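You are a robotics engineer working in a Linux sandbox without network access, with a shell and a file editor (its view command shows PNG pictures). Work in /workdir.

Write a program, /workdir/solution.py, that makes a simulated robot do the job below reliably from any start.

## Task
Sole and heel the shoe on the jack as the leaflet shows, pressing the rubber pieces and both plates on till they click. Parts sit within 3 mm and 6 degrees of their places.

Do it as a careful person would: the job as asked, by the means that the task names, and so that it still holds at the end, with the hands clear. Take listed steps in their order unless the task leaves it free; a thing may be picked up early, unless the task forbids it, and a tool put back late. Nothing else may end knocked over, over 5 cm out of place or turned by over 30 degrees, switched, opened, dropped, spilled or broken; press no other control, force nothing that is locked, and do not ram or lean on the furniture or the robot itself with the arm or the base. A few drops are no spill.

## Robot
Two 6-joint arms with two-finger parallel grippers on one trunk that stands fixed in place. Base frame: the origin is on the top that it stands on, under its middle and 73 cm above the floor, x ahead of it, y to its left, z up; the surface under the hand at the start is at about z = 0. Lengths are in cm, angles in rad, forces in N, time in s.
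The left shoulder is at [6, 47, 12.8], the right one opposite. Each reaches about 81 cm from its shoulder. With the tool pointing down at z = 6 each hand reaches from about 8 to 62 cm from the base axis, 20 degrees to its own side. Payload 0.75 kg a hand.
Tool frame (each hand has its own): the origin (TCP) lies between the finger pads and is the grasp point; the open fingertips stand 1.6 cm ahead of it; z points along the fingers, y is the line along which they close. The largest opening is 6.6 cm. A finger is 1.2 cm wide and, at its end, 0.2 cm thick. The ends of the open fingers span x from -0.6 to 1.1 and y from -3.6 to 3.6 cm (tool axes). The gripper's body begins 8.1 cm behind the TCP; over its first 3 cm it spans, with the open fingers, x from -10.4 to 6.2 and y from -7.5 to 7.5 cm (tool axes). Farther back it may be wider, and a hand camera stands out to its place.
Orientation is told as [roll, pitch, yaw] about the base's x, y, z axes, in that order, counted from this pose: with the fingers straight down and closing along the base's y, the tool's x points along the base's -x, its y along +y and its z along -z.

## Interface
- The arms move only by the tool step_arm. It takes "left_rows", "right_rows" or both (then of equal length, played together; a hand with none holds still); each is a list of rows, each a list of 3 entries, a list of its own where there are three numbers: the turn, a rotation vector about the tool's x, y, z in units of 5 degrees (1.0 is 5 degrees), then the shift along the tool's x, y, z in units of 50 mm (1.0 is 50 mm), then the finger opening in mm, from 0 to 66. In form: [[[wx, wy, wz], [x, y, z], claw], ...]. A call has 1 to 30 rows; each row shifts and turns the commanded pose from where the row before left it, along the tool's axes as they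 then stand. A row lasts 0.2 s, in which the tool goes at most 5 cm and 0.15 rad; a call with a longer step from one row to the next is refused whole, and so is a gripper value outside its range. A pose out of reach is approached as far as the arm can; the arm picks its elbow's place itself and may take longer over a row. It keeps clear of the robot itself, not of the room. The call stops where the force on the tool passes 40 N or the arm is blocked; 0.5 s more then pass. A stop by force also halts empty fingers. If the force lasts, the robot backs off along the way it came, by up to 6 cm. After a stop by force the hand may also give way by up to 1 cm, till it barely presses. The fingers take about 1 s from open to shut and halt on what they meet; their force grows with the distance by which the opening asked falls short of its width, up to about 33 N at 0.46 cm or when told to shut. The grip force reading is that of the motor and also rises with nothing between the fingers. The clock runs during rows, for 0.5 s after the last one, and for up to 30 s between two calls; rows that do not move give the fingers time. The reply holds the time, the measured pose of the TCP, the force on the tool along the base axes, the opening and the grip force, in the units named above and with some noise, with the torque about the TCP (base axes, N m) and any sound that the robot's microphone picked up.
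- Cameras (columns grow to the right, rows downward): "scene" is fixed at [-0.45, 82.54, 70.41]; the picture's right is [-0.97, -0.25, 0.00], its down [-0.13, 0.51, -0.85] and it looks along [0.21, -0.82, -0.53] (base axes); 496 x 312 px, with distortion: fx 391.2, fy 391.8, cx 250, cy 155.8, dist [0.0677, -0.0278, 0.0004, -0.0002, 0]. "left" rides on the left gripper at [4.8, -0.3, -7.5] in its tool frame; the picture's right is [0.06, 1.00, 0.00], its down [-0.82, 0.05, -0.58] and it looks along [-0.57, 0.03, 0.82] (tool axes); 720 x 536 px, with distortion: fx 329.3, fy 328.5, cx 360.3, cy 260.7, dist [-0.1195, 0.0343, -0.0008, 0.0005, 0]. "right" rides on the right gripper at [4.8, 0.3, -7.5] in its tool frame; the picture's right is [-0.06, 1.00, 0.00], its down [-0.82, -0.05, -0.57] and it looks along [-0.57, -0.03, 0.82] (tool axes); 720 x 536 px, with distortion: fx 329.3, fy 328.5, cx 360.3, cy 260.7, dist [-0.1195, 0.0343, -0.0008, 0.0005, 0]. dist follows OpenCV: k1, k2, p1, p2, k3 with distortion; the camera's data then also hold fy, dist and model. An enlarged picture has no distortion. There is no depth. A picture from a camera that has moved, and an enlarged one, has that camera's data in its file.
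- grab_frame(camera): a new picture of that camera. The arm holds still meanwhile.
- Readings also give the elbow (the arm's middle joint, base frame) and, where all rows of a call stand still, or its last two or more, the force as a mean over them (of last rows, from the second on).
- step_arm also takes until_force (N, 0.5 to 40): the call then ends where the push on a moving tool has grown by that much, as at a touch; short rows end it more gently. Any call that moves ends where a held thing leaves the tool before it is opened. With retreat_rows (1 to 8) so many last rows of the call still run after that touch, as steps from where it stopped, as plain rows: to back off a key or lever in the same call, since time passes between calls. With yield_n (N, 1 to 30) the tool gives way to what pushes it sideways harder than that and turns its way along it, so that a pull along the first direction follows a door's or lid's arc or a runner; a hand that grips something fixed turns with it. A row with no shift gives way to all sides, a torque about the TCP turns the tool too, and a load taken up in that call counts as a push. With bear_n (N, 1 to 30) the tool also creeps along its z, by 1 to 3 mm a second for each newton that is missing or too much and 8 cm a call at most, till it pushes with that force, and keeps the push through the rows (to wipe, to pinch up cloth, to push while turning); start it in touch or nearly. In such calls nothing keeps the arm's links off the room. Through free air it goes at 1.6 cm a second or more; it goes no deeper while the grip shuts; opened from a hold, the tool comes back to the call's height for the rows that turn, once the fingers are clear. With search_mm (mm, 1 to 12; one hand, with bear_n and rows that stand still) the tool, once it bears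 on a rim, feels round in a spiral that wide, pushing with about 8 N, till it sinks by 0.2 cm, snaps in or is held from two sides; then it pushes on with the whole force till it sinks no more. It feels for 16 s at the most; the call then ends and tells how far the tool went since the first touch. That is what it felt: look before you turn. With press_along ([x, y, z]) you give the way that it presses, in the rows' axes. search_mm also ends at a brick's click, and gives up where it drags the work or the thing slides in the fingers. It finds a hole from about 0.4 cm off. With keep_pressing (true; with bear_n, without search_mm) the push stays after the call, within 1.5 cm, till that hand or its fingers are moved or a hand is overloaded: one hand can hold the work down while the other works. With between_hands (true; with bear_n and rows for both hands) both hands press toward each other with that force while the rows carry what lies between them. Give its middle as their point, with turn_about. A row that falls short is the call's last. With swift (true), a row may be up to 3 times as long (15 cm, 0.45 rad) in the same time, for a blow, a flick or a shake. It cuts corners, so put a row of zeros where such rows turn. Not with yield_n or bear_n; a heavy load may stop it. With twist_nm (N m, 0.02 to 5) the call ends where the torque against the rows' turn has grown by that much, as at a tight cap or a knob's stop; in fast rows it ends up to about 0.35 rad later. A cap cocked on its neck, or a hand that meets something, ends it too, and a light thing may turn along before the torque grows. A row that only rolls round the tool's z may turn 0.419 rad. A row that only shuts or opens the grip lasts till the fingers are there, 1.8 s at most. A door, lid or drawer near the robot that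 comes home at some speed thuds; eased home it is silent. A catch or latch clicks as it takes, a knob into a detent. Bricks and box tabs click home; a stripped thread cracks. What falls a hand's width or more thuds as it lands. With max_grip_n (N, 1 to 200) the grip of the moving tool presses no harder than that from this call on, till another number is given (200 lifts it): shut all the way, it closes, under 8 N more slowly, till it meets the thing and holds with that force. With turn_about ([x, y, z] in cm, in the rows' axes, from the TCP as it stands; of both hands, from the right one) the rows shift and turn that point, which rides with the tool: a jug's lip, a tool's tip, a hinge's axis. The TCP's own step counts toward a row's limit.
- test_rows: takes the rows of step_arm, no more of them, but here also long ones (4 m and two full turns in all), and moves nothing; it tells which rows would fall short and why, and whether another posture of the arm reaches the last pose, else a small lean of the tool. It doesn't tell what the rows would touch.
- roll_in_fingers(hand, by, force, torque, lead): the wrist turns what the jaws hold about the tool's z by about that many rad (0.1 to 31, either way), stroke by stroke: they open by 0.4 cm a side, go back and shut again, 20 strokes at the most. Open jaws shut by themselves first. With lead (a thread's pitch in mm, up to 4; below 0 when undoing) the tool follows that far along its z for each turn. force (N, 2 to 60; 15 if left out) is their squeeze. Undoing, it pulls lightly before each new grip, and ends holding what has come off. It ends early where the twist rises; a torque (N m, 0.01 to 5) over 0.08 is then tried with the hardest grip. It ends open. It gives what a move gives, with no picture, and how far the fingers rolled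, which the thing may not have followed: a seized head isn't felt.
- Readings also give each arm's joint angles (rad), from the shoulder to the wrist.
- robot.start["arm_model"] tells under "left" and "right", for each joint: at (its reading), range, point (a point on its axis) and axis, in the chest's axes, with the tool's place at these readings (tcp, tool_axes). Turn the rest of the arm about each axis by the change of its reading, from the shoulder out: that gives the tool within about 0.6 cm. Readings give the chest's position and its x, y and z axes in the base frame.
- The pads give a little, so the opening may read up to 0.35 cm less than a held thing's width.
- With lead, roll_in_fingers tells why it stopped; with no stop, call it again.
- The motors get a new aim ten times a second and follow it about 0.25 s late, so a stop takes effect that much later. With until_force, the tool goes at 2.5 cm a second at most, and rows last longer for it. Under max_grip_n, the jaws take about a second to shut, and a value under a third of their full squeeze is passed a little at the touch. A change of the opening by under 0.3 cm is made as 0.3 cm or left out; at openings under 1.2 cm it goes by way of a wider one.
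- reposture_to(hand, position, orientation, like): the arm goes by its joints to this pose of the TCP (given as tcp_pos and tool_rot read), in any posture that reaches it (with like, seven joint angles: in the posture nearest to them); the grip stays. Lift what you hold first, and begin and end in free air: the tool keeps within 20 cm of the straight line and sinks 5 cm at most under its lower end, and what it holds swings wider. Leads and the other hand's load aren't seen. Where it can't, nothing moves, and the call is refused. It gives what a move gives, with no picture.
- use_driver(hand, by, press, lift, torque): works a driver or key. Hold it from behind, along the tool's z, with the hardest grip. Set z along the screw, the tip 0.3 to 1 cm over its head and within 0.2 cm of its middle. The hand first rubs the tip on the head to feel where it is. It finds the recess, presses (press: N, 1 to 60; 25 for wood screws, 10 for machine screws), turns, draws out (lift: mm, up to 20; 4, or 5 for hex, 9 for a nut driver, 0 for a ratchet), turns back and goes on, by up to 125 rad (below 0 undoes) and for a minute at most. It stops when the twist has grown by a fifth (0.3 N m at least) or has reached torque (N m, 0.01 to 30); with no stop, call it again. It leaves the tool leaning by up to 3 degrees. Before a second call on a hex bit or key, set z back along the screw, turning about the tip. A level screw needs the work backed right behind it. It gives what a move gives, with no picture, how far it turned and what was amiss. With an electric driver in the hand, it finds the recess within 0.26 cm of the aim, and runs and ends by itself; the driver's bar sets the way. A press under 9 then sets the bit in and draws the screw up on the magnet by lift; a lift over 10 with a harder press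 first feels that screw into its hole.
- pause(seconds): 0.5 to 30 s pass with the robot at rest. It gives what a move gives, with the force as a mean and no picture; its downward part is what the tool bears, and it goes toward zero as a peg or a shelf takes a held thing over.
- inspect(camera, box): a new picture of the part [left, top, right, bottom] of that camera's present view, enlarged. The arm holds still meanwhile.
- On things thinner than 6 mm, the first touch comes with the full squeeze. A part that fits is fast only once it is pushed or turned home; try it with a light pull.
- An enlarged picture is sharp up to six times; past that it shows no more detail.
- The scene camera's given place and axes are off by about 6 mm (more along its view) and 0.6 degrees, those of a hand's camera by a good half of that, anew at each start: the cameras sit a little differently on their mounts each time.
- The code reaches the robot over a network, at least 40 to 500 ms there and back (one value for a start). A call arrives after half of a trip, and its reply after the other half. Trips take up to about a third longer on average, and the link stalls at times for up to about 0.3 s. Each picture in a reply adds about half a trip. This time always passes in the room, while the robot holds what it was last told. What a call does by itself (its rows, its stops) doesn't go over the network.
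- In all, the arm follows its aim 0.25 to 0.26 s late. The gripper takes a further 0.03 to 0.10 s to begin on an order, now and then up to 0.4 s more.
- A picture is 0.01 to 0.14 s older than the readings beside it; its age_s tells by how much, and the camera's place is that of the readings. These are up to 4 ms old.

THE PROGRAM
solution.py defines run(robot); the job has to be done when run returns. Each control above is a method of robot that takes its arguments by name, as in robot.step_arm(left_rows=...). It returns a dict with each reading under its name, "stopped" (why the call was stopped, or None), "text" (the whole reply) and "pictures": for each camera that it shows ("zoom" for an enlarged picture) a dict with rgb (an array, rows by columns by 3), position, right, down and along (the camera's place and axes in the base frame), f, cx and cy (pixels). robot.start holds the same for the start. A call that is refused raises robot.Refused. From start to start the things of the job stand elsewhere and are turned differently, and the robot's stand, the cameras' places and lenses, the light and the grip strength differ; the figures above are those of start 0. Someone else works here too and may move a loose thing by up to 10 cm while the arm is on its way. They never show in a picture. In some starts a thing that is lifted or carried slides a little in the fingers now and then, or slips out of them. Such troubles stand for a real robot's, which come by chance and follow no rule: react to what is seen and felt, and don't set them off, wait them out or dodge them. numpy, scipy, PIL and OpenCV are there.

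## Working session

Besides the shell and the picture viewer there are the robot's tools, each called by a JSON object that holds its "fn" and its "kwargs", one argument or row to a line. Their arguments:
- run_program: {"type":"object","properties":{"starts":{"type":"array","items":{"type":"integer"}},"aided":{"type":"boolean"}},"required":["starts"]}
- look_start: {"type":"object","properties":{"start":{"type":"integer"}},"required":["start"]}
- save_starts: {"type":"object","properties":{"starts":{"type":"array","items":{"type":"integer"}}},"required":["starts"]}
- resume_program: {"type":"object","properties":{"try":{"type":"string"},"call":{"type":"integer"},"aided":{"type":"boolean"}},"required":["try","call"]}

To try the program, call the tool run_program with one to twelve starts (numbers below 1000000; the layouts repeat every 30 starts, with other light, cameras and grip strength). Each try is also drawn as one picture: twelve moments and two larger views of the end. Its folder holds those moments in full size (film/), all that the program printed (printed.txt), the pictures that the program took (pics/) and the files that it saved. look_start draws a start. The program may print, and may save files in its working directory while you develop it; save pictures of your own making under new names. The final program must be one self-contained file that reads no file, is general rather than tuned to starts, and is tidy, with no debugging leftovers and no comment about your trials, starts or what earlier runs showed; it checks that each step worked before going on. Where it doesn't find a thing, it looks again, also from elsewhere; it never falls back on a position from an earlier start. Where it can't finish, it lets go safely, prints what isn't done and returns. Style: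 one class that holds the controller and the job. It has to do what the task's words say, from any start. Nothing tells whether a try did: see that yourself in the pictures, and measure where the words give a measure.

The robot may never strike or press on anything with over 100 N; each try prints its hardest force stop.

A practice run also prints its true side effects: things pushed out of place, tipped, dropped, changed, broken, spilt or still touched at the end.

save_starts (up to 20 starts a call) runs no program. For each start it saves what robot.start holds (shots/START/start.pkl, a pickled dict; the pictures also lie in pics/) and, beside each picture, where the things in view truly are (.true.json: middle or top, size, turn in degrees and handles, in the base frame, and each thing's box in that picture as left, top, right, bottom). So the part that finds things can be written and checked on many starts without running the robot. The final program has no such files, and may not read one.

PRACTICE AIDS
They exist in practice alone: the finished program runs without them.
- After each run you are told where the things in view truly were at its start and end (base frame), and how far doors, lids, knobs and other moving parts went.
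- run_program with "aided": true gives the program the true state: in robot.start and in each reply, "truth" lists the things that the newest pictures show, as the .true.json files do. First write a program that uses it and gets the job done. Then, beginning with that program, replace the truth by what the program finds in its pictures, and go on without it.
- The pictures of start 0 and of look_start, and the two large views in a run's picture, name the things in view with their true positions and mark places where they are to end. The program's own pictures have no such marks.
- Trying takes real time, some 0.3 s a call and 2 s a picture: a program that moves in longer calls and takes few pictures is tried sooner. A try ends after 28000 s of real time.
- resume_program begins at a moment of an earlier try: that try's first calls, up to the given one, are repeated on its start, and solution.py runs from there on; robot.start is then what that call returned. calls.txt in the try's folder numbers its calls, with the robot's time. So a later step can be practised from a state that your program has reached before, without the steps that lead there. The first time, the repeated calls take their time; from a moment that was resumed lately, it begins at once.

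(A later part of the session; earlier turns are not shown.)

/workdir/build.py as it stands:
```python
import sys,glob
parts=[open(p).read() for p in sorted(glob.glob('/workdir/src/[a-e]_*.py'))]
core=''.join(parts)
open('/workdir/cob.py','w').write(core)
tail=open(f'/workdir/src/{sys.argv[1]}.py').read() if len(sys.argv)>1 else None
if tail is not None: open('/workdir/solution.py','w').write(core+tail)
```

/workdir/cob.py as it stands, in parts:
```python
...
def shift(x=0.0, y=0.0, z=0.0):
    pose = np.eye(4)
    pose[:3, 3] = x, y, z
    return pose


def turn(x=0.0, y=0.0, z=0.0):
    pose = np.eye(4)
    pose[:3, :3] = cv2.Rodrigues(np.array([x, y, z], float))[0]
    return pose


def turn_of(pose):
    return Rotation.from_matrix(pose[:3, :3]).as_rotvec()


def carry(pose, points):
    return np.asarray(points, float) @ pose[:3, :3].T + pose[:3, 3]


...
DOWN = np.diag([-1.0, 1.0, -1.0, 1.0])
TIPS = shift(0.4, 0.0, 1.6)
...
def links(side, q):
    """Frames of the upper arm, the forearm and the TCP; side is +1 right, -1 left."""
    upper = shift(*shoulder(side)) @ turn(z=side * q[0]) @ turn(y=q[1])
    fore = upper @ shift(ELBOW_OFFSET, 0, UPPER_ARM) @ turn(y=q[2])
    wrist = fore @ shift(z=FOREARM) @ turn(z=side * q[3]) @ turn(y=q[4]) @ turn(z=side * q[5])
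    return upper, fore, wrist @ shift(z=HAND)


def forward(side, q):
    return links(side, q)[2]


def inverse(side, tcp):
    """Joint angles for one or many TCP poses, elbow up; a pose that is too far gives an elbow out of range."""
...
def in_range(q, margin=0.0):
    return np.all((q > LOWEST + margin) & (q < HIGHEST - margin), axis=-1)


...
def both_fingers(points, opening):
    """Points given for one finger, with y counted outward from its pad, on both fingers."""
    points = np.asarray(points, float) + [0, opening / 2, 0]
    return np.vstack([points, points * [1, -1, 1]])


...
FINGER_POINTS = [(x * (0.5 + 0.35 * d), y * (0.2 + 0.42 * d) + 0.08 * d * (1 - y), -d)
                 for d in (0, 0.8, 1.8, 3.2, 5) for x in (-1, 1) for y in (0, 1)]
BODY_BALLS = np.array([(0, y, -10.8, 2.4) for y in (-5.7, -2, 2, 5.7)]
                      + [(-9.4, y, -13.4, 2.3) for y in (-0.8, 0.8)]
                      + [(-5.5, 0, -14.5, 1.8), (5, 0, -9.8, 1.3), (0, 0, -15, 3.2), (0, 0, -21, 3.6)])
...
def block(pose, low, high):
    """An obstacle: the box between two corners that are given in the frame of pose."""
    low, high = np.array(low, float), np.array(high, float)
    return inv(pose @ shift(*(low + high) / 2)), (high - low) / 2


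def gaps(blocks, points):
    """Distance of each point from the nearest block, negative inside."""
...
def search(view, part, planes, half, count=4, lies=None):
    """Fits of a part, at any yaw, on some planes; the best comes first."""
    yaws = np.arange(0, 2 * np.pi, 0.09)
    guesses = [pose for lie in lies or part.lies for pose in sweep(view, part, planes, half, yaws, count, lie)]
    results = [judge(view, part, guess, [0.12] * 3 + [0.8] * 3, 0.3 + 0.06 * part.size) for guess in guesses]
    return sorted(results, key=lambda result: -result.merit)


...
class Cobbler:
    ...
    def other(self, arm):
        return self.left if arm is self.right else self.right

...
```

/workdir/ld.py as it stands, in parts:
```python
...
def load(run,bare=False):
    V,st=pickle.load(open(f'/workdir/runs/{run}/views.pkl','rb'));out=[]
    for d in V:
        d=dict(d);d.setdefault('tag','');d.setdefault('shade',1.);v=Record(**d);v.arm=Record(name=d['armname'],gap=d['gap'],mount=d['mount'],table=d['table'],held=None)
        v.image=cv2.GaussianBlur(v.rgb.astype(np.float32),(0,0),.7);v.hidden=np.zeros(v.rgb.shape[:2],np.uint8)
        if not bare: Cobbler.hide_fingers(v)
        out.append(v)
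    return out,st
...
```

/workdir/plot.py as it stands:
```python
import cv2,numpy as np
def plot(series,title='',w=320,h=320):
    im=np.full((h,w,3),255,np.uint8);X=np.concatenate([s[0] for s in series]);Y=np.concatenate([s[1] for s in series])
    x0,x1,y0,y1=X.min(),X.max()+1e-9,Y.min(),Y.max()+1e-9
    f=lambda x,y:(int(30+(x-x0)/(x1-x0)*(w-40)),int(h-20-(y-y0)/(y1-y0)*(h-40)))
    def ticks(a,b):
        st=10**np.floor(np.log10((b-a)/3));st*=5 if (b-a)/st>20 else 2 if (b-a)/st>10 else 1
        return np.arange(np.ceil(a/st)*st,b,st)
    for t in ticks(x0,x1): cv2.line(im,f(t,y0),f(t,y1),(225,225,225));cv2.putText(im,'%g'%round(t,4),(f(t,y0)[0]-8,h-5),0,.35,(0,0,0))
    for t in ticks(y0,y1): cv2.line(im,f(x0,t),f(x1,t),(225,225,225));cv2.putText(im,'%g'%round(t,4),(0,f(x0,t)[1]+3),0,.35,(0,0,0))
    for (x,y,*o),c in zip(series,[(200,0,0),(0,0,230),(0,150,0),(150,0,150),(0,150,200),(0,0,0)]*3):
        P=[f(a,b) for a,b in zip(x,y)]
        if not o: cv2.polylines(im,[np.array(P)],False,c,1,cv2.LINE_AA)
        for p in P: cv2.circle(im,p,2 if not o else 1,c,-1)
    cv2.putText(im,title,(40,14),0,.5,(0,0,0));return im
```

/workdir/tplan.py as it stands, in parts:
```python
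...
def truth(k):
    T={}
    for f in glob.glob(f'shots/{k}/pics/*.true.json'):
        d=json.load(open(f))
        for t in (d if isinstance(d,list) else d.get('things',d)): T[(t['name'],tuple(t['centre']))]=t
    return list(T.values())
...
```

```bash
cd /workdir; cat > an_probe.py <<'E'
from ld import *
import re,collections
out=pickle.load(open('runs/027_start0/probe.pkl','rb'))
ok=[];bad=[]
for qs,t in out:
    m=re.search(r'fall short: row (\d+).*?\(row \d+: ([^;]*)',t)
    if m:
        n=int(m.group(1))
        if 'body' in m.group(2): bad.append((qs[n],qs[n-1]))
        else: print(t[:200])
        ok+=qs[9:n]
    else: ok+=qs[9:]
print(len(ok),len(bad))
def balls(q):
    return carry(forward(1,q)@TIPS,BODY_BALLS[:,:3])
foot=shift(6,-47,0)
def feats(q):
    up,fo,tcp=links(1,q);B=balls(q);F=carry(tcp@TIPS,both_fingers(FINGER_POINTS,6.6))
    def g(bl): return min((gaps(bl,B)-BODY_BALLS[:,3]).min(),gaps(bl,F).min())
    return [g([block(foot,(-6,-6,0),(6,6,16))]),g([block(foot,(-20,-9.5,0),(9.5,9.5,2))]),g([block(np.eye(4),(-20,-5.5,0),(5.5,5.5,80))]),g([block(up,(-2.5,-3.5,0),(2.5,3.5,30))])]
OK=np.array([feats(q) for q in ok])
for q,p in sorted(bad,key=lambda e:-min(feats(e[0]))):
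    B=balls(q);rel=B-[6,-47,0];k=(np.hypot(rel[:,0],rel[:,1])-BODY_BALLS[:,3]).argmin()
    print(np.round(feats(q),1),q.round(2),'ball',k,rel[k].round(1),'tcp',forward(1,q)[:3,3].round(0))
print(np.sort(OK[:,0])[[0,5,20,50,100,200]],np.sort(OK[:,1])[[0,5,20,50,100,200]],np.sort(OK[:,2])[[0,5,20,50,100,200]],np.sort(OK[:,3])[[0,5,20,50,100,200]])
pickle.dump((ok,bad),open('body.pkl','wb'))
E
python an_probe.py
```

```text
8638 78
[ 3.9  3.8 37.   7.7] [-0.22 -0.23  2.51  0.35  1.37 -2.68] ball 5 [12.6  3.8 22. ] tcp [ 20. -43.   7.]
[ 3.9  3.5 37.   7.3] [ 0.18 -0.16  2.68 -0.73  0.9  -0.81] ball 3 [12.3 -2.6 10.1] tcp [ 24. -54.   2.]
[ 3.4  4.1 35.8  6.7] [-0.19 -0.46  2.58  0.16  1.22 -2.58] ball 5 [ 9.5  4.  20.9] tcp [ 20. -47.   7.]
[ 3.2  3.5 27.7  6.8] [ 0.55 -0.39  2.75 -0.34  0.72 -1.71] ball 3 [12.   1.7 11.2] tcp [ 23. -42.   2.]
[ 2.9  3.6 27.6  7.6] [ 0.78 -0.11  2.64 -0.75  1.06  2.5 ] ball 0 [11.3  5.7 10.2] tcp [ 25. -45.   4.]
[ 3.1  2.8 39.6  6.3] [-0.43 -0.38  2.6   0.12  1.05 -2.58] ball 5 [11.   0.9 18.1] tcp [ 21. -52.   5.]
[ 2.7  3.3 33.   6.8] [-0.02 -0.48  2.64  0.12  1.06 -2.27] ball 3 [11.3 -2.8 14.8] tcp [ 21. -45.   6.]
[ 3.5  2.7 36.4  7.4] [-0.12 -0.16  2.67  0.59  0.9   0.78] ball 0 [11.9  1.7  9.8] tcp [ 23. -40.   2.]
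[ 2.6  5.5 35.   6.5] [ 0.01 -0.47  2.55  0.31  1.28  0.84] ball 0 [10.9  0.3 17.6] tcp [ 20. -41.   9.]
[ 3.2  2.6 32.1  8.7] [ 0.43 -0.26  2.57 -0.25  1.1  -0.56] ball 3 [11.5  7.2 13. ] tcp [ 22. -45.   4.]
[ 2.7  2.5 31.5  5.8] [ 0.46 -0.42  2.6  -0.12  1.12  2.63] ball 4 [10.  -0.6 19. ] tcp [ 20. -42.   6.]
[ 3.1  2.5 16.8  6.8] [ 1.14 -0.37  2.75  0.25  0.7  -1.31] ball 3 [ 1.1 11.5 10.5] tcp [ 10. -30.   2.]
[ 2.5  6.2 38.6  7.4] [-0.43 -0.5   2.52  0.2   1.32 -2.44] ball 5 [11.7  2.4 23.5] tcp [ 20. -49.  10.]
[ 2.5  3.  15.7  7.5] [ 1.36 -0.46  2.74  0.02  0.83 -0.54] ball 7 [ 4.7  9.8 10.9] tcp [  9. -32.   3.]
[ 2.4  3.1 42.2  6.1] [-0.61 -0.29  2.73  0.66  0.89 -2.17] ball 3 [10.8 -2.7 10.7] tcp [ 24. -48.   3.]
[ 2.7  2.4 21.2 10.6] [ 0.9  -0.01  2.4   0.07  1.46  0.07] ball 7 [ 8.  12.  15.4] tcp [ 13. -36.   6.]
[ 3.4  2.3 38.6  7.8] [-0.39 -0.14  2.61  0.5   1.14 -2.6 ] ball 3 [11.8 -4.  10.8] tcp [ 21. -44.   4.]
[ 2.3  5.4 34.2  5.7] [-0.08 -0.31  2.53  0.41  1.42  0.56] ball 0 [11.8 -0.7 16.5] tcp [ 19. -40.   9.]
[ 2.3  2.9 34.1  6.2] [-0.03 -0.41  2.74  0.43  0.76 -1.57] ball 3 [10.7  4.1 11.5] tcp [ 23. -42.   3.]
[ 2.2  2.4 18.9  5.5] [ 1.79 -0.18  2.64 -0.61  1.26 -0.54] ball 3 [ 0.4 10.6 12.5] tcp [ 14. -34.   6.]
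[ 2.5  2.2 19.2  7.2] [ 0.85 -0.16  2.71  0.72  0.88 -2.37] ball 3 [ 4.5 10.9  9.1] tcp [  8. -29.   2.]
[ 2.2  3.1 35.9  5.5] [ 0.13 -0.38  2.59 -0.13  1.17  2.76] ball 4 [ 8.9 -2.9 19.5] tcp [ 20. -48.   6.]
[ 2.1  4.7 35.6  6. ] [ 0.36 -0.37  2.6  -0.52  1.29  2.39] ball 0 [10.5  2.  15.4] tcp [ 21. -52.   8.]
[ 3.1  2.  24.   9.1] [ 0.89  0.01  2.48 -0.44  1.37  2.78] ball 0 [ 9.3 12.  11.1] tcp [ 21. -42.   5.]
[ 3.   1.9 27.6  9. ] [ 0.76 -0.21  2.56 -0.34  1.13  2.56] ball 0 [ 9.3 10.3 12.3] tcp [ 21. -41.   4.]
[ 2.5  1.9 26.6  8.6] [ 0.38 -0.08  2.5   0.45  1.34 -2.7 ] ball 3 [13.4  5.4 12.3] tcp [ 15. -34.   6.]
[ 4.2  1.8 15.   9.1] [ 1.82 -0.13  2.55 -0.33  1.17 -0.44] ball 3 [-4.5 13.2 11.7] tcp [  8. -32.   4.]
[ 1.8  5.  20.6  6.2] [ 1.43 -0.48  2.57 -0.32  1.31  2.37] ball 0 [ 1.  10.9 17.2] tcp [ 14. -35.   9.]
[ 1.8  3.1 18.   5.7] [ 1.64 -0.28  2.62 -0.52  1.27 -0.62] ball 3 [ 1.1 10.6 14. ] tcp [ 15. -34.   6.]
[ 2.5  1.7 31.6  7.9] [ 0.32 -0.32  2.65  0.12  0.98  0.45] ball 7 [ 9.6  7.2 11.9] tcp [ 19. -41.   3.]
[ 2.8  1.6 22.1  8.9] [ 0.65 -0.01  2.49  0.42  1.31  0.38] ball 0 [11.8  8.8 11.3] tcp [ 12. -33.   4.]
[ 1.6  3.1 28.3  6.8] [ 0.37 -0.44  2.64  0.01  0.95 -1.19] ball 3 [10.   5.8 14.2] tcp [ 22. -41.   5.]
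[ 2.9  1.6 22.9  9.7] [ 0.91 -0.02  2.44 -0.31  1.36 -0.31] ball 3 [ 8.6 13.8 12.3] tcp [ 19. -40.   5.]
[ 2.8  1.6 34.1  6.6] [ 0.18 -0.41  2.71 -0.04  0.92 -0.34] ball 7 [10.1 -0.5 11.5] tcp [ 20. -45.   3.]
[ 1.6  1.5 21.7  7.3] [ 1.32 -0.12  2.74 -0.99  0.9   2.47] ball 0 [8.6 9.  8.8] tcp [ 23. -35.   2.]
[ 2.5  1.4 25.3  7. ] [ 0.92 -0.4   2.62 -0.16  1.06  2.45] ball 4 [11.3  3.8 18.2] tcp [ 17. -37.   5.]
[ 1.8  1.4 22.6  5.8] [ 1.03 -0.45  2.66  0.06  1.1   0.26] ball 7 [ 3.   9.1 14. ] tcp [ 12. -35.   5.]
[ 3.6  1.4 16.1  7.6] [ 1.66 -0.2   2.62 -0.37  1.06 -0.59] ball 3 [-1.3 12.2 11.3] tcp [ 11. -32.   3.]
[ 1.4  2.2 20.3  6. ] [ 0.81 -0.23  2.71  0.6   0.93  0.8 ] ball 0 [ 4.7  9.8 10.4] tcp [  9. -30.   2.]
[ 1.3  2.9 28.3  6.5] [ 0.53 -0.47  2.61  0.19  1.1   0.97] ball 0 [ 9.8  5.1 15.6] tcp [ 18. -36.   7.]
[ 1.7  1.3 18.6  7.7] [ 1.02 -0.2   2.65  0.32  0.94  0.65] ball 0 [ 6.8 10.  10.3] tcp [  9. -32.   1.]
[ 1.3  1.9 21.8  5.2] [ 1.18 -0.43  2.72 -0.04  0.87  2.28] ball 4 [ 9.6  5.8 14.9] tcp [ 12. -33.   3.]
[ 1.2  1.4 23.4  7.3] [ 0.55 -0.15  2.63  0.53  1.06  0.62] ball 0 [ 9.1  7.8 10.8] tcp [ 13. -32.   3.]
[ 1.2  2.1 22.3  6.5] [ 0.76 -0.5   2.64 -0.05  1.03 -0.83] ball 3 [ 6.   9.7 14.9] tcp [ 18. -37.   6.]
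[ 1.1  5.5 17.5  5.2] [ 1.55 -0.34  2.74 -0.2   0.57 -2.45] ball 5 [-2.6  9.4 11.1] tcp [  9. -27.   1.]
[ 1.3  1.1 24.1  7.3] [ 0.53 -0.36  2.67  0.13  0.81 -1.41] ball 3 [ 9.2  7.8 11.9] tcp [ 20. -36.   3.]
[ 3.8  1.1 37.9  8.6] [-0.31  0.01  2.57  0.49  1.17  0.39] ball 0 [12.6 -3.4  9.4] tcp [ 21. -43.   2.]
[ 1.   3.2 45.8  6.6] [-0.84 -0.29  2.64  0.49  1.03  0.86] ball 0 [ 9.3 -6.8 12.7] tcp [ 22. -53.   4.]
[ 0.9  1.5 19.8  6.6] [ 0.82 -0.42  2.66  0.1   0.9  -1.45] ball 3 [ 6.6  9.3 13.4] tcp [ 16. -33.   4.]
[ 1.9  0.9 29.7  7.1] [ 0.22 -0.17  2.68  0.69  0.93  0.78] ball 0 [10.2  6.6 10.2] tcp [ 19. -34.   2.]
[ 0.5  1.8 20.2  6.5] [ 1.01 -0.42  2.64  0.23  1.07 -2.32] ball 3 [ 7.2  8.7 13.8] tcp [ 10. -33.   5.]
[ 0.5  2.  31.6  6.5] [ 0.33 -0.45  2.79 -0.    0.79  0.35] ball 7 [7.8 4.6 9.7] tcp [ 19. -42.   2.]
[ 2.1  0.5 18.2  7.4] [ 1.12 -0.25  2.62 -0.4   1.03 -0.76] ball 3 [ 6.1 10.5 12.1] tcp [ 19. -36.   4.]
[ 0.4  1.4 21.7  6.5] [ 0.77 -0.25  2.66  0.44  1.01  0.74] ball 0 [ 7.1  8.6 11.3] tcp [ 11. -32.   3.]
[ 0.   6.1 20.3  6.4] [ 1.   -0.31  2.73  0.3   0.5   2.34] ball 4 [ 7.9  7.3 10.4] tcp [ 15. -28.   1.]
[ 3.5 -0.  35.2  8.5] [ 0.16  0.01  2.53 -0.08  1.2  -0.08] ball 7 [12.3  0.5 11.3] tcp [ 18. -47.   2.]
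[ 2.2 -0.2 24.   9.8] [0.53 0.1  2.5  0.44 1.26 0.31] ball 0 [12.8  7.3  8.9] tcp [ 13. -34.   2.]
[ 2.4 -0.4 14.5  9.2] [ 1.46  0.07  2.5  -0.4   1.28 -0.31] ball 3 [ 1.  14.5  9.7] tcp [ 15. -35.   3.]
[-0.7  0.7 23.2  3.4] [ 0.86 -0.41  2.66  0.06  1.06 -2.86] ball 5 [ 2.7  6.8 17.4] tcp [ 14. -36.   4.]
[-0.5 -0.9 26.8  3.8] [ 0.81 -0.21  2.65 -0.13  1.01  2.88] ball 4 [ 7.8  3.8 15.6] tcp [ 16. -39.   2.]
[-1.5  5.5 34.3  3.7] [ 0.25 -0.41  2.79 -0.19  0.56 -2.53] ball 5 [ 6.8  4.1 10.9] tcp [ 24. -44.   1.]
[24.8 22.6 -1.9 26.4] [ 1.64  0.42  1.89 -0.82  1.17 -0.91] ball 3 [ 4.4 33.2 10. ] tcp [17. -9.  3.]
[35.4 32.2 -2.2 30.4] [ 1.52  0.58  1.57 -0.65  0.65 -1.95] ball 5 [ 0.8 43.7  6.5] tcp [16.  7.  2.]
[31.1 28.7 -2.5 30.4] [1.43 0.49 1.62 0.28 0.83 2.24] ball 4 [ 8.9 39.3 10.8] tcp [9. 3. 2.]
[38.4 38.8 -3.1 26.5] [ 1.69  0.7   1.02 -0.71  1.62 -1.3 ] ball 3 [ 0.3 46.6 19.8] tcp [13.  5. 13.]
[31.2 29.5 -3.1 30.4] [1.45 0.48 1.57 0.21 0.9  2.36] ball 4 [ 8.  39.4 12.8] tcp [9. 3. 4.]
[37.2 34.4 -3.3 29.3] [1.48 0.67 1.19 0.09 1.51 0.35] ball 7 [ 1.3 44.5 13.9] tcp [9. 0. 5.]
[29.4 27.3 -4.1 29.5] [ 1.61  0.39  1.76 -0.27  0.91  1.31] ball 0 [ 2.8 37.8 11.1] tcp [ 9. -3.  2.]
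[35.8 33.3 -4.3 30.1] [ 1.59  0.63  1.36 -0.11  1.16  1.66] ball 0 [-0.3 44.2 10.6] tcp [7. 3. 2.]
[36.5 35.  -4.4 29.3] [1.5  0.66 1.21 0.03 1.5  0.13] ball 7 [ 2.1 43.8 13.8] tcp [9. 0. 5.]
[38.5 35.8 -4.6 28.6] [ 1.64  0.77  1.04 -0.32  1.58 -0.89] ball 3 [-2.7 46.9 13.2] tcp [9. 3. 5.]
[34.  30.6 -4.8 22.9] [ 1.61  0.74  1.22 -0.35  1.7   2.58] ball 4 [ 4.7 42.2 17.9] tcp [11. -4.  3.]
[38.1 36.9 -5.  25.8] [ 1.59  0.77  1.04 -0.2   1.53  2.36] ball 4 [ 6.4 46.4 17.7] tcp [9. 4. 4.]
[35.2 33.1 -5.5 30.3] [ 1.5   0.55  1.46 -0.19  1.06 -1.96] ball 3 [ 7.8 43.5 12.1] tcp [13.  2.  3.]
[38.1 37.2 -6.  30. ] [ 1.59  0.6   1.27 -0.55  1.19 -1.63] ball 3 [ 6.2 46.5 16. ] tcp [15.  6.  8.]
[27.1 26.2 -6.4 26.5] [ 1.61  0.34  1.61 -0.44  1.51 -0.89] ball 3 [ 0.1 35.5 19.1] tcp [13. -9. 11.]
[34.3 31.7 -6.6 30.2] [ 1.64  0.61  1.46 -0.55  1.17  1.88] ball 0 [ 1.5 42.7 10.1] tcp [12.  1.  2.]
[33.5 30.9 -8.  30.2] [ 1.67  0.62  1.48 -0.65  1.24  2.02] ball 0 [ 0.6 41.9  9.5] tcp [13.  0.  2.]
[-1.001 -0.029  0.874  1.68   2.264  2.977] [-0.607  0.165  1.001  1.872  2.637  3.647] [-7.659 -6.069 -4.928 -3.984 -3.174 -2.224] [3.942 4.626 5.747 6.463 7.015 7.782]
```

```bash
cd /workdir; cat tplan.py | head -60; python - <<'E'
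import json,glob,numpy as np
for s in range(30):
    T={}
    for f in glob.glob(f'/workdir/shots/{s}/pics/*.true.json'):
        J=json.load(open(f))
        for t in (J if isinstance(J,list) else J['things']): T[(t['name'],tuple(np.round(t.get('middle',t.get('top')),1)))]=t
    L=sorted((min(np.hypot(k[1][0]-6,abs(k[1][1])-47) for _ in [0]),k[0],k[1][:2]) for k in T if 'board' not in k[0])
    print(s,[(round(d,1),n[:12],tuple(map(float,p))) for d,n,p in L[:3]])
E
```

```text
"""offline planner check with true layouts"""
from ld import *
import json,time,sys
class R:
    def __init__(s,k): s.start=pickle.load(open(f'shots/{k}/start.pkl','rb'))
def truth(k):
    T={}
    for f in glob.glob(f'shots/{k}/pics/*.true.json'):
        d=json.load(open(f))
        for t in (d if isinstance(d,list) else d.get('things',d)): T[(t['name'],tuple(t['centre']))]=t
    return list(T.values())
def world(k):
    c=Cobbler(R(k));c.say=lambda *a:None;T=truth(k);c.furniture['boards']=[]
    for t in T:
        pose=shift(*t['centre'])@turn(z=np.radians(t['yaw']))
        if t['name']=='lasted shoe': c.shoe=shift(*t['centre'][:2],13.35)@turn(z=np.radians(t['yaw']));c.furniture['shoe']=c.shoe_blocks()
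        elif t['name']=='leaflet': c.furniture['leaflet']=[block(shift(z=-t['centre'][2])@pose@LEAFLET_FACE,(-21.5,-14.5,-10),(21.5,14.5,.5))]
        elif 'board' in t['name']:
            b=shift(z=-t['centre'][2])@pose;c.furniture['boards'].append(block(b,(-14,-9,0),(14,9,.8)))
            if 'sole' in t['name']: c.furniture['posts']+=[block(b,(a,b_,0),(c_,d,top)) for a,b_,c_,d,top in SOLE_POSTS]
        else:
            th=[x for x in c.things if x.part.name==t['name'] and x.pose is None]
            if th:
                p=th[0].part;th[0].pose=pose@(p.lies[0] if p in (None,) or p is SHANK or p is OUTSOLE else np.eye(4))@shift(z=.385 if p is OUTSOLE else -(p.thick-p.pegs)/2)
                if p is SHANK: th[0].pose=shift(z=max(0,.2-th[0].pose[2,3]))@th[0].pose
    return c
if __name__=='__main__':
  for k in map(int,sys.argv[1:]) if len(sys.argv)>1 else range(30):
    c=world(k);L=[];t0=time.time()
    for th in c.things:
        p=th.part
        if th.pose is None: L.append('?');continue
        txt=''
        for leg in range(3):
            pl=c.plan(th)
            txt+='NONE' if pl is None else '%s%.0f(%.1f)'%(pl.arm.name[0],np.degrees(np.arccos(min(1,-(pl.up@pl.tool[:3,2])))),pl.cost)
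            if pl is None or pl.seat is not None: break
            th.pose=pl.goal;txt+='>%s%.0f,%.0f>'%('D'*pl.dragged,*pl.goal[:2,3])
        L.append(p.name.split()[-2][:3]+':'+txt)
        th.pose=c.shoe@p.seat;th.done=True
    print(k,c.shoe[:2,3],' '.join(L),'%.0fs'%(time.time()-t0),flush=True)Traceback (most recent call last):
  File "<stdin>", line 6, in <module>
    return _wrapfunc(a, 'round', decimals=decimals, out=out)
    return _wrapit(obj, method, *args, **kwds)
    result = getattr(arr, method)(*args, **kwds)
TypeError: unsupported operand type(s) for *: 'NoneType' and 'float'
```

```bash
cd /workdir; python - <<'E'
from tplan import *
for s in range(30):
    T=truth(s)
    L=sorted((np.hypot(t['centre'][0]-6,abs(t['centre'][1])-47),t['name'],t['centre'][:2],t['yaw']) for t in T if 'board' not in t['name'])
    print(s,[(round(float(d),1),n[:12],p,y) for d,n,p,y in L[:2]])
E
```

```text
0 [(15.9, 'rubber heel ', [21.4, -43.0], -101.0), (21.6, 'tan heel lif', [23.2, -34.0], -101.0)]
1 [(17.6, 'rubber heel ', [18.6, -34.7], -107.0), (21.7, 'steel toe pl', [26.7, -40.4], -107.0)]
2 [(19.4, 'rubber heel ', [25.3, -48.7], -84.0), (19.7, 'tan heel lif', [24.3, -39.6], -84.0)]
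3 [(16.9, 'rubber heel ', [18.5, -35.6], -91.0), (22.6, 'leather outs', [17.2, 27.4], 35.0)]
4 [(16.8, 'steel toe pl', [20.0, -37.8], -113.0), (17.0, 'rubber heel ', [12.4, -31.2], -113.0)]
5 [(17.5, 'rubber heel ', [21.3, -38.5], -101.0), (21.1, 'leather outs', [26.8, 43.7], -39.0)]
6 [(18.9, 'rubber heel ', [20.5, -34.9], -88.0), (21.2, 'leather outs', [22.2, 33.4], 110.0)]
7 [(18.0, 'rubber heel ', [18.7, -34.3], -101.0), (20.7, 'leather outs', [26.7, 45.7], 83.0)]
8 [(17.1, 'rubber heel ', [23.0, -48.4], -103.0), (20.5, 'tan heel lif', [25.1, -39.5], -103.0)]
9 [(17.7, 'rubber heel ', [19.4, -35.5], -85.0), (24.2, 'tan heel lif', [18.6, -26.3], -85.0)]
10 [(23.3, 'rubber heel ', [21.6, -29.7], -78.0), (26.9, 'cork filler', [31.3, 37.9], -92.0)]
11 [(16.9, 'tan heel lif', [22.1, -41.9], -71.0), (19.1, 'brown heel l', [19.2, -33.2], -71.0)]
12 [(17.6, 'rubber heel ', [20.1, -36.4], -98.0), (23.8, 'steel toe pl', [29.0, -40.8], -98.0)]
13 [(15.8, 'rubber heel ', [15.1, -34.1], -75.0), (22.7, 'tan heel lif', [12.7, -25.3], -75.0)]
14 [(15.1, 'rubber heel ', [20.9, -49.7], -84.0), (15.3, 'tan heel lif', [19.9, -40.5], -84.0)]
15 [(20.7, 'rubber heel ', [21.5, -33.3], -86.0), (25.2, 'leather outs', [22.4, 27.9], 31.0)]
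16 [(16.1, 'rubber heel ', [12.4, -32.2], -96.0), (18.8, 'steel toe pl', [21.5, -36.3], -96.0)]
17 [(17.4, 'rubber heel ', [23.2, -44.5], -88.0), (20.6, 'tan heel lif', [22.9, -35.3], -88.0)]
18 [(17.1, 'rubber heel ', [22.7, -43.5], -101.0), (22.2, 'tan heel lif', [24.4, -34.5], -101.0)]
19 [(15.6, 'rubber heel ', [21.5, -45.0], -91.0), (19.2, 'tan heel lif', [21.6, -35.8], -91.0)]
20 [(22.1, 'rubber heel ', [27.0, -40.2], -67.0), (23.0, 'steel shank', [26.0, 35.6], -104.0)]
21 [(21.0, 'rubber heel ', [27.0, -48.2], -84.0), (21.5, 'tan heel lif', [26.0, -39.1], -84.0)]
22 [(18.5, 'rubber heel ', [24.5, -46.5], -93.0), (21.2, 'tan heel lif', [24.9, -37.3], -93.0)]
23 [(15.8, 'tan heel lif', [19.9, -39.5], -77.0), (16.1, 'rubber heel ', [22.0, -48.5], -77.0)]
24 [(17.4, 'leather outs', [23.4, 48.1], -56.0), (25.6, 'rubber heel ', [28.1, -34.1], -88.0)]
25 [(17.6, 'steel toe pl', [17.3, -33.5], -103.0), (18.9, 'rubber heel ', [8.8, -28.3], -103.0)]
26 [(16.6, 'rubber heel ', [21.1, -40.1], -78.0), (19.8, 'leather outs', [17.0, 30.5], 86.0)]
27 [(16.2, 'rubber heel ', [15.9, -34.2], -97.0), (20.8, 'steel toe pl', [25.0, -38.5], -97.0)]
28 [(17.0, 'rubber heel ', [18.9, -35.9], -79.0), (23.0, 'tan heel lif', [17.1, -26.9], -79.0)]
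29 [(19.4, 'rubber heel ', [20.0, -33.6], -105.0), (22.2, 'leather outs', [27.7, 42.1], -94.0)]
```

```bash
cd /workdir; cat > src/x_probe.py <<'E'


import pickle,time
def run(robot):
    rng=np.random.default_rng(1);out=[];t0=time.time()
    q0=np.delete(robot.start['right_joint angles'],2)
    while len(out)<900 and time.time()-t0<420:
        r,a=rng.uniform(11,19),rng.uniform(-.4,1.45);u=np.array([np.cos(a),np.sin(a),0]);p=np.array([6,-47,rng.uniform(1.5,9) if len(out)%2 else 3.])+r*u
        T=shift(*p)@turn(z=rng.uniform(-np.pi,np.pi))@turn(y=rng.uniform(-.85,.85))@DOWN
        qa,qm,qb=inverse(1,shift(*14*u+[0,0,8])@T),inverse(1,shift(*9*u)@T),inverse(1,T)
        if not(in_range(qa,.05) and in_range(qb,.0) and in_range(qm,.05)) or np.abs(qa-qb).max()>1.4: continue
        qs=list(np.linspace(q0,qa,6))+[inverse(1,shift(*d*u)@T) for d in np.linspace(9,0,25)]
        P=[forward(1,q) for q in qs]
        rows=[[(turn_of(s)/np.radians(5)).tolist(),(s[:3,3]/5).tolist(),66.] for s in (inv(a)@b for a,b in zip(P,P[1:]))]
        try: txt=robot.test_rows(right_rows=rows)['text']
        except robot.Refused as e: txt='REF '+str(e)
        out.append((qs,txt))
    pickle.dump(out,open('probe.pkl','wb'));print(len(out),time.time()-t0)
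E
python build.py x_probe
```

```text
(no output)
```

{"fn": "run_program", "kwargs": {
  "starts": [0]
}}

```text
start 0: the program ran to its end; ended at 173 s after 879 calls; force stops 0; side effects: none; picture: runs/028_start0/film.png
truly, at the start (base frame, cm): steel shank middle [40.0, 4.9, 0.3], turned -137.0 degrees; cork filler middle [28.2, 26.1, 2.0], turned -73.0 degrees; leather outsole middle [12.9, 15.5, 1.2], turned 155.0 degrees; brown heel lift middle [25.0, -25.0, 2.1], turned -101.0 degrees; tan heel lift middle [34.2, -26.8, 2.1], turned -101.0 degrees; brown heel lift middle [32.4, -35.8, 2.1], turned -101.0 degrees; tan heel lift middle [23.2, -34.0, 2.1], turned -101.0 degrees; rubber heel piece middle [21.4, -43.0, 2.1], turned -101.0 degrees; brass heel plate middle [31.1, -42.3, 1.8], turned -101.0 degrees; steel toe plate middle [30.1, -47.9, 2.0], turned -101.0 degrees; rubber grip pad middle [30.9, 17.3, 1.8], turned -73.0 degrees; lasted shoe middle [27.5, -6.0, 10.3], turned -90.0 degrees; heel parts board middle [27.7, -35.1, 0.9], turned -101.0 degrees; leaflet middle [57.0, -24.6, 13.3], turned -93.0 degrees; sole parts board middle [22.0, 25.8, 1.8], turned -73.0 degrees
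truly, at the end (base frame, cm): steel shank middle [40.0, 4.9, 0.3], turned -137.0 degrees; cork filler middle [28.2, 26.1, 2.0], turned -73.0 degrees; leather outsole middle [12.9, 15.5, 1.2], turned 155.0 degrees; brown heel lift middle [25.0, -25.0, 2.1], turned -101.0 degrees; tan heel lift middle [34.2, -26.8, 2.1], turned -101.0 degrees; brown heel lift middle [32.4, -35.8, 2.1], turned -101.0 degrees; tan heel lift middle [23.2, -34.0, 2.1], turned -101.0 degrees; rubber heel piece middle [21.4, -43.0, 2.1], turned -101.0 degrees; brass heel plate middle [31.1, -42.3, 1.8], turned -101.0 degrees; steel toe plate middle [30.1, -47.9, 2.0], turned -101.0 degrees; rubber grip pad middle [30.9, 17.3, 1.8], turned -73.0 degrees; lasted shoe middle [27.5, -6.0, 10.3], turned -90.0 degrees; heel parts board middle [27.7, -35.1, 0.9], turned -101.0 degrees; leaflet middle [57.0, -24.6, 13.3], turned -93.0 degrees; sole parts board middle [22.0, 25.8, 1.8], turned -73.0 degrees
879 420.1901385784149
```

```bash
cd /workdir; cat > an_probe2.py <<'E'
from ld import *
import re,collections
out=pickle.load(open('runs/028_start0/probe.pkl','rb'))
ok=[];bad=[];other=collections.Counter()
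for qs,t in out:
    m=re.search(r'fall short: row (\d+).*?\(row \d+: ([^;]*)',t)
    if m:
        n=int(m.group(1))
        if 'body' in m.group(2) and n>6: bad.append((qs[n],qs[n-1]))
        else: other[m.group(2),n>6]+=1
        ok+=qs[6:n]
    else: ok+=qs[6:]
print(len(ok),len(bad),other)
pickle.dump((ok,bad),open('body2.pkl','wb'))
# where is the shoulder axis' nearest point in the tool frame at the boundary?
import plot
B=[]
for q,p in bad:
    m=(q+p)/2;T=forward(1,m)
    B.append(np.r_[carry(inv(T),[6,-47,12.8]),m])
B=np.array(B)
im=np.full((900,1800,3),255,np.uint8)
for b in B:
    col=tuple(int(c) for c in cv2.applyColorMap(np.uint8([[np.clip((b[2]+25)*255/30,0,255)]]),cv2.COLORMAP_JET)[0,0])
    cv2.circle(im,(int(450+b[0]*18),int(450-b[1]*18)),4,col,-1)
    cv2.circle(im,(int(1350+b[0]*18),int(250-b[2]*18)),4,tuple(int(c) for c in cv2.applyColorMap(np.uint8([[np.clip(abs(b[1])*255/20,0,255)]]),cv2.COLORMAP_JET)[0,0]),-1)
for x,y,z,r in BODY_BALLS:
    cv2.circle(im,(int(450+(x+.4)*18),int(450-y*18)),int(r*18),(0,0,0),1);cv2.circle(im,(int(1350+(x+.4)*18),int(250-(z+1.6)*18)),int(r*18),(0,0,0),1)
cv2.imwrite('v/a.png',im)
E
python an_probe2.py
```

```text
18532 478 Counter()
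```

View /workdir/v/a.png

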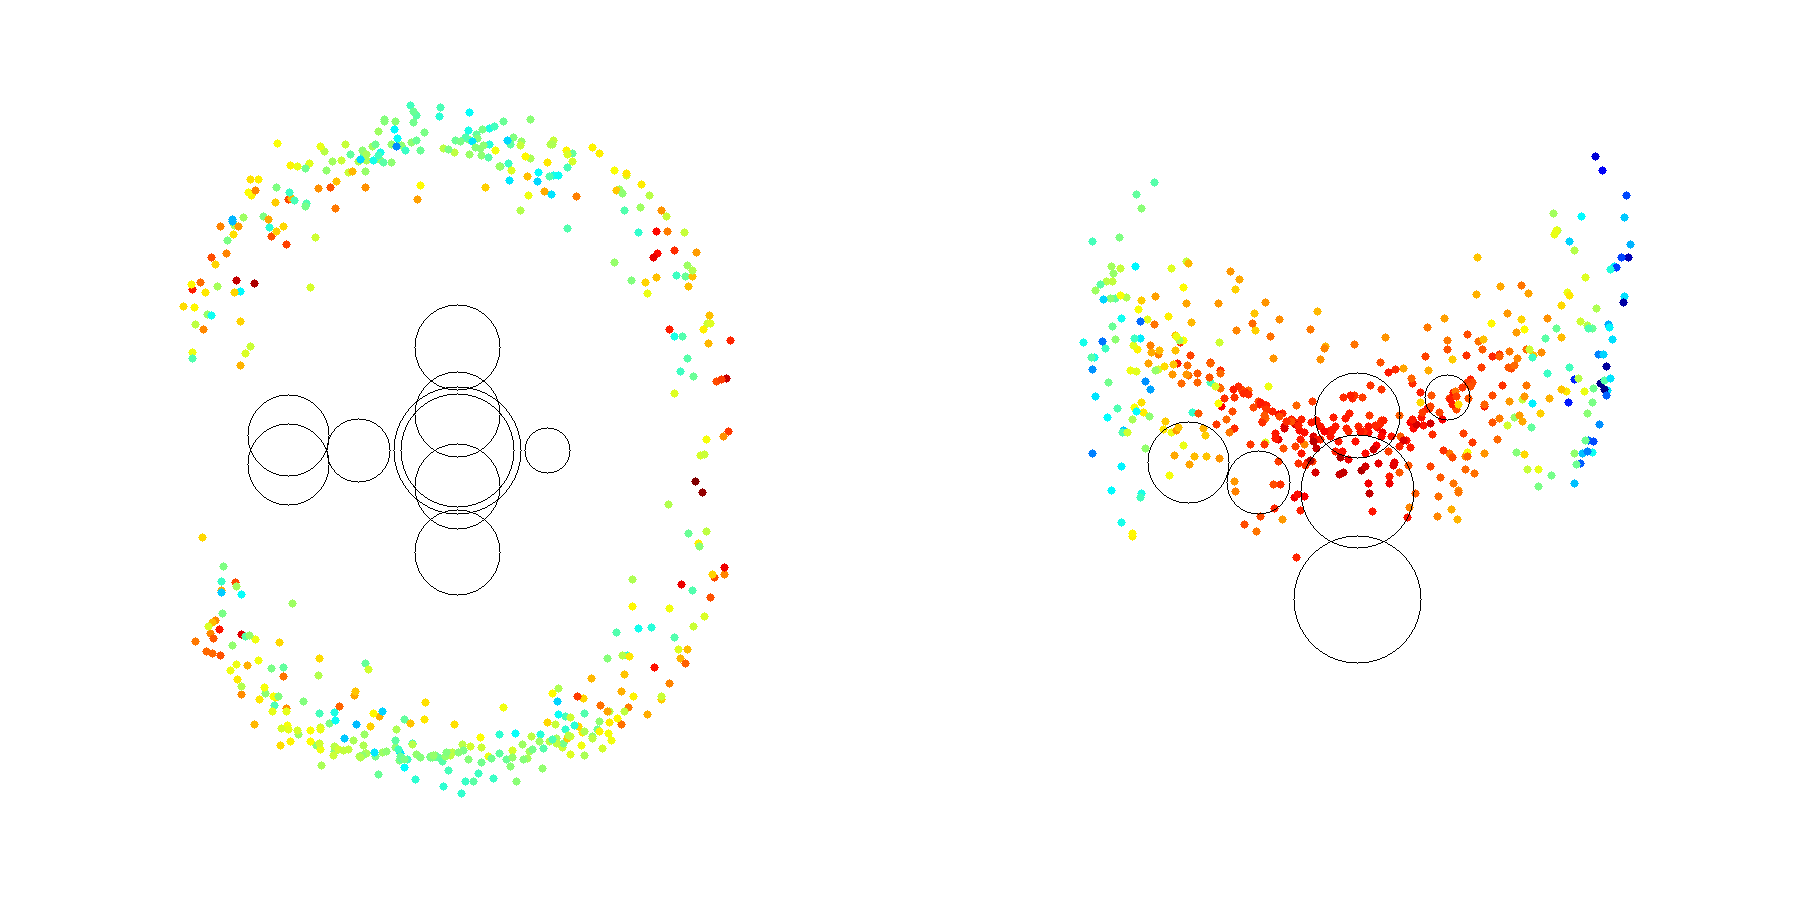

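```bash
cd /workdir; cat > fitbody.py <<'E'
from ld import *
from scipy.optimize import least_squares
ok,bad=pickle.load(open('body2.pkl','rb'))
ok1,bad1=pickle.load(open('body.pkl','rb'))
mid=np.array([(q+p)/2 for q,p in bad]);okq=np.array(ok[::12]+[p for q,p in bad])
def frames(Q):
    T=np.array([forward(1,q) for q in Q]);W=np.array([shift(6,-47,0)@turn(z=q[0]) for q in Q]);U=np.array([links(1,q)[0] for q in Q])
    return inv(shift(6,-47,0))@T,inv(W)@T,inv(U)@T
FM,FO=frames(mid),frames(okq)
def seg(a,b,n=7): return np.linspace(a,b,n)
def hand(h):
    ry,rz,rx,bx,bz,by,cx,cz,fy=h
    P=[]
    for s in(1,-1):
        rail=[np.array([x,s*ry,z]) for x in(rx,-rx) for z in(rz,rz-3)]
        P+=rail+list(seg([-rx,s*ry,rz-1.5],[bx,s*by,bz]))+list(seg([rx,s*ry,rz-1.5],[cx,s*2,cz],4))+list(seg([.4,s*fy,1.6],[0,s*(fy+2),-5],4))+[[bx+1.7,s*by,bz+2.4]]
    return np.array(P)
def box(L,c,half):
    b=np.abs(L-c)-half
    return (norm(np.maximum(b,0),axis=2)+np.minimum(b.max(axis=2),0)).min(axis=1)
def parts(x,F):
    P=hand(x[:9]);L=[P@f[:,:3,:3].transpose(0,2,1)+f[:,None,:3,3] for f in F]
    a,ay,h,m,sx,sy,sh,m2,ux,uy,m3,tx,th,m4=x[9:]
    return np.array([box(L[0],0,[a,ay,h])-m,box(L[1],0,[sx,sy,sh])-m2,box(L[2],[0,0,15],[ux,uy,15])-m3,box(L[0],0,[tx,tx,th])-m4])
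x0=np.array([7.5,-7.5,2.2,-11.6,-12.1,2.3,6.2,-8,3.5, 9.5,9.5,2,2.5, 4,5,15,3.5, 2,3,3,6,8,2.5])
def res(x): return np.r_[parts(x,FM).min(0),np.minimum(parts(x,FO).min(0),0),(x-x0)*.15]
r=least_squares(res,x0,loss='soft_l1',f_scale=.3)
print(r.x);d=parts(r.x,FM);print('sd',d.min(0).std(),np.percentile(d.min(0),[0,1,5,50,95,99,100]),np.bincount(d.argmin(0)),np.percentile(parts(r.x,FO).min(0),[0,1,5]))
E
python fitbody.py
```

```text
[ 6.791 -4.743  2.847 -3.658 -4.97   5.309  4.647 -7.378  3.823 11.414  7.962  6.882 -0.761 11.197  5.515 13.158 -1.899  1.65   2.867  2.574  3.034  5.484  6.44 ]
sd 0.42773213834472756 [-1.073 -0.806 -0.501  0.083  0.787  1.127  2.529] [174 167   1 136] [-0.937 -0.387 -0.114]
```

```bash
cd /workdir; cat > fitbody2.py <<'E'
exec(open('fitbody.py').read().split('def seg')[0])
import sys
from multiprocessing import Pool
def box(L,c,half):
    b=np.abs(L-c)-half
    return norm(np.maximum(b,0),axis=2)+np.minimum(b.max(axis=2),0)
def model(x,F,nh,nb,nw):
    H=x[:4*nh].reshape(nh,4);P=np.vstack([H[:,:3],H[:,:3]*[1,-1,1]]);R=np.r_[H[:,3],H[:,3]]
    B=x[4*nh:].reshape(-1,6);out=[]
    for k,b in enumerate(B):
        f=F[0 if k<nb else 1];L=P@f[:,:3,:3].transpose(0,2,1)+f[:,None,:3,3]
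        out.append((box(L,[b[0],0,b[1]],np.abs(b[2:5]))-R-b[5]).min(1))
    return np.array(out)
def trial(a):
    nh,nb,nw,seed=a;g=np.random.default_rng(seed)
    H=np.array([[0,5,-9,3],[-8,1,-11,3],[0,3,-1,2],[4,1,-9,2],[0,4,-5,2]])[:nh]
    B=[[-3,0,10,8,2,2.5],[0,5,4,4,3,3]][:nb]+[[0,12,3,3,3,4],[-2,20,1,1,8,4]][:nw]
    x0=np.r_[H.ravel(),np.ravel(B)].astype(float);x0=x0+g.normal(0,1,len(x0))*(seed>0)
    res=lambda x:np.r_[model(x,FM,nh,nb,nw).min(0),np.minimum(model(x,FO,nh,nb,nw).min(0),0),(x-x0)*.03]
    r=least_squares(res,x0,loss='soft_l1',f_scale=.3,max_nfev=60)
    d=model(r.x,FM,nh,nb,nw)
    return a,d.min(0).std(),np.percentile(d.min(0),[0,1,99,100]),np.bincount(d.argmin(0)),r.x
with Pool(4) as p: R=p.map(trial,[(nh,nb,nw,s) for nh,nb,nw in((1,1,1),(2,1,1),(3,1,1),(4,2,1),(4,1,2)) for s in range(4)])
for r in sorted(R,key=lambda r:r[1])[:12]: print(r[0],'%.2f'%r[1],r[2],r[3],'\n  ',r[4].round(1))
E
nproc; time OMP_NUM_THREADS=1 python fitbody2.py
```

```text
2
(4, 2, 1, 0) 0.41 [-1.175 -0.685  1.356  1.609] [ 20 395  63] 
   [ -0.2   3.1  -8.5   5.7  -8.8   5.6 -14.4   1.4   0.1   3.7  -2.2   3.2   3.    2.   -7.5   1.9  -1.9  -1.4  11.1   8.4   0.6   2.6  -0.2   3.6   3.8   2.3   1.6   6.    1.1   8.8   4.1   0.   -0.6
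   3.1]
(4, 2, 1, 3) 0.43 [-1.547 -1.095  1.216  2.368] [171 302   5] 
   [ -0.2   3.   -7.4   5.2  -9.1  -3.7 -12.5  -0.4   0.    3.6  -1.8   2.9   3.7   0.3  -9.9   1.7  -0.5  -2.6  13.   12.1  -0.    3.9  -0.4   2.6   3.5   1.9   3.    6.6   1.1  10.9   3.5  -0.1   2.2
   1.9]
(4, 2, 1, 2) 0.43 [-0.947 -0.642  1.363  3.805] [471   7] 
   [-0.2  7.  -9.8  3.1 -2.3  5.4 -4.7  1.8  0.1  3.7 -0.9  2.5  2.3  5.6 -4.3  1.6 -4.6  0.9  8.   2.4  4.3  6.2  0.9  5.6  3.6  4.8  5.3  0.8 -1.1  7.8  4.5  2.   1.4  2.9]
(4, 1, 2, 0) 0.44 [-1.378 -0.715  1.251  2.19 ] [310 168] 
   [ -0.1   3.4 -10.1   5.8  -7.8   0.   -9.9   1.5   0.    3.5  -2.7   3.2   3.4   2.4  -8.8   2.   -4.3   1.6   8.7   2.8   3.6   5.4   1.2   5.4   4.2   0.    2.1   4.1  -2.2  20.    0.8   0.2   8.
   3.5]
(3, 1, 1, 3) 0.44 [-1.387 -1.141  1.221  1.664] [255 223] 
   [ -0.    4.1  -8.3   3.5  -5.9   3.8 -14.2   1.9   0.1   2.7  -0.6   3.3   0.4  -4.9  12.7  10.7  -0.    5.1   2.4   8.4   4.4   2.    2.3   2.5]
(4, 1, 2, 2) 0.44 [-1.248 -0.76   1.408  2.43 ] [477   0   1] 
   [ -0.3   2.9  -8.4   4.  -11.5   3.4 -18.6   3.1   0.1   3.7  -2.3   1.3   4.2   1.3 -10.1   1.2  -4.7   0.8   7.9   2.    4.2   8.4  -1.7  12.7   0.    3.8   5.4   0.4  -5.7  18.5   0.    0.3   9.1
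   2.7]
(3, 1, 1, 2) 0.44 [-1.19  -0.853  1.153  2.25 ] [103 375] 
   [-0.1  3.4 -9.2  5.2 -0.3  3.7 -4.5  3.3  0.1  3.3 -0.2  2.3 -1.9 -4.4 11.9  7.2  0.1  5.3  0.3  6.3  4.   0.6  0.   5.8]
(3, 1, 1, 1) 0.45 [-1.281 -0.855  1.313  1.599] [138 340] 
   [ -0.1   3.4  -8.5   3.7  -2.8   1.2 -15.1   5.3   0.1   3.2  -0.5   1.4  -0.5  -0.8  12.7   9.9  -1.3   1.5  -0.5   6.1   3.3   0.4   0.    8.3]
(3, 1, 1, 0) 0.48 [-1.168 -0.886  1.319  2.208] [123 355] 
   [ -0.1   3.5 -10.1   6.3  -8.    1.2 -12.8   0.7   0.    3.3  -3.4   4.4  -4.1  -0.4   8.9   2.9   1.6   5.3   0.8   6.8   3.8   0.2   0.    4.5]
(2, 1, 1, 2) 0.48 [-1.345 -0.91   1.409  2.078] [ 51 427] 
   [ 0.1  3.4 -3.   3.1 -0.2  3.4 -9.8  5.3 -2.1 -1.1 11.6  8.9  1.1  2.5  0.4  6.2  3.5 -0.   0.   6.4]
(4, 2, 1, 1) 0.50 [-1.189 -0.92   1.335  1.671] [  0   0 478] 
   [ -0.1   3.3  -8.9   3.8  -5.8   1.9 -11.4   1.6   0.1   3.4  -2.6   1.7   2.4   1.   -9.    2.1  -2.8  -0.8   9.4   7.4   1.5   1.6   1.3   6.    1.3   2.1   2.8   2.6   0.6   6.4   5.5   1.2  -0.
   5.5]
(2, 1, 1, 0) 0.55 [-1.288 -1.004  1.966  3.042] [268 210] 
   [ -0.    3.   -5.7   5.6  -7.4   3.5 -15.6   4.4  -4.2  -0.9   8.8   2.8  -0.2   7.4   1.2   7.7   4.2   0.   -0.7   3.2]
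real	1m2.164s
user	1m55.481s
sys	0m0.685s
```

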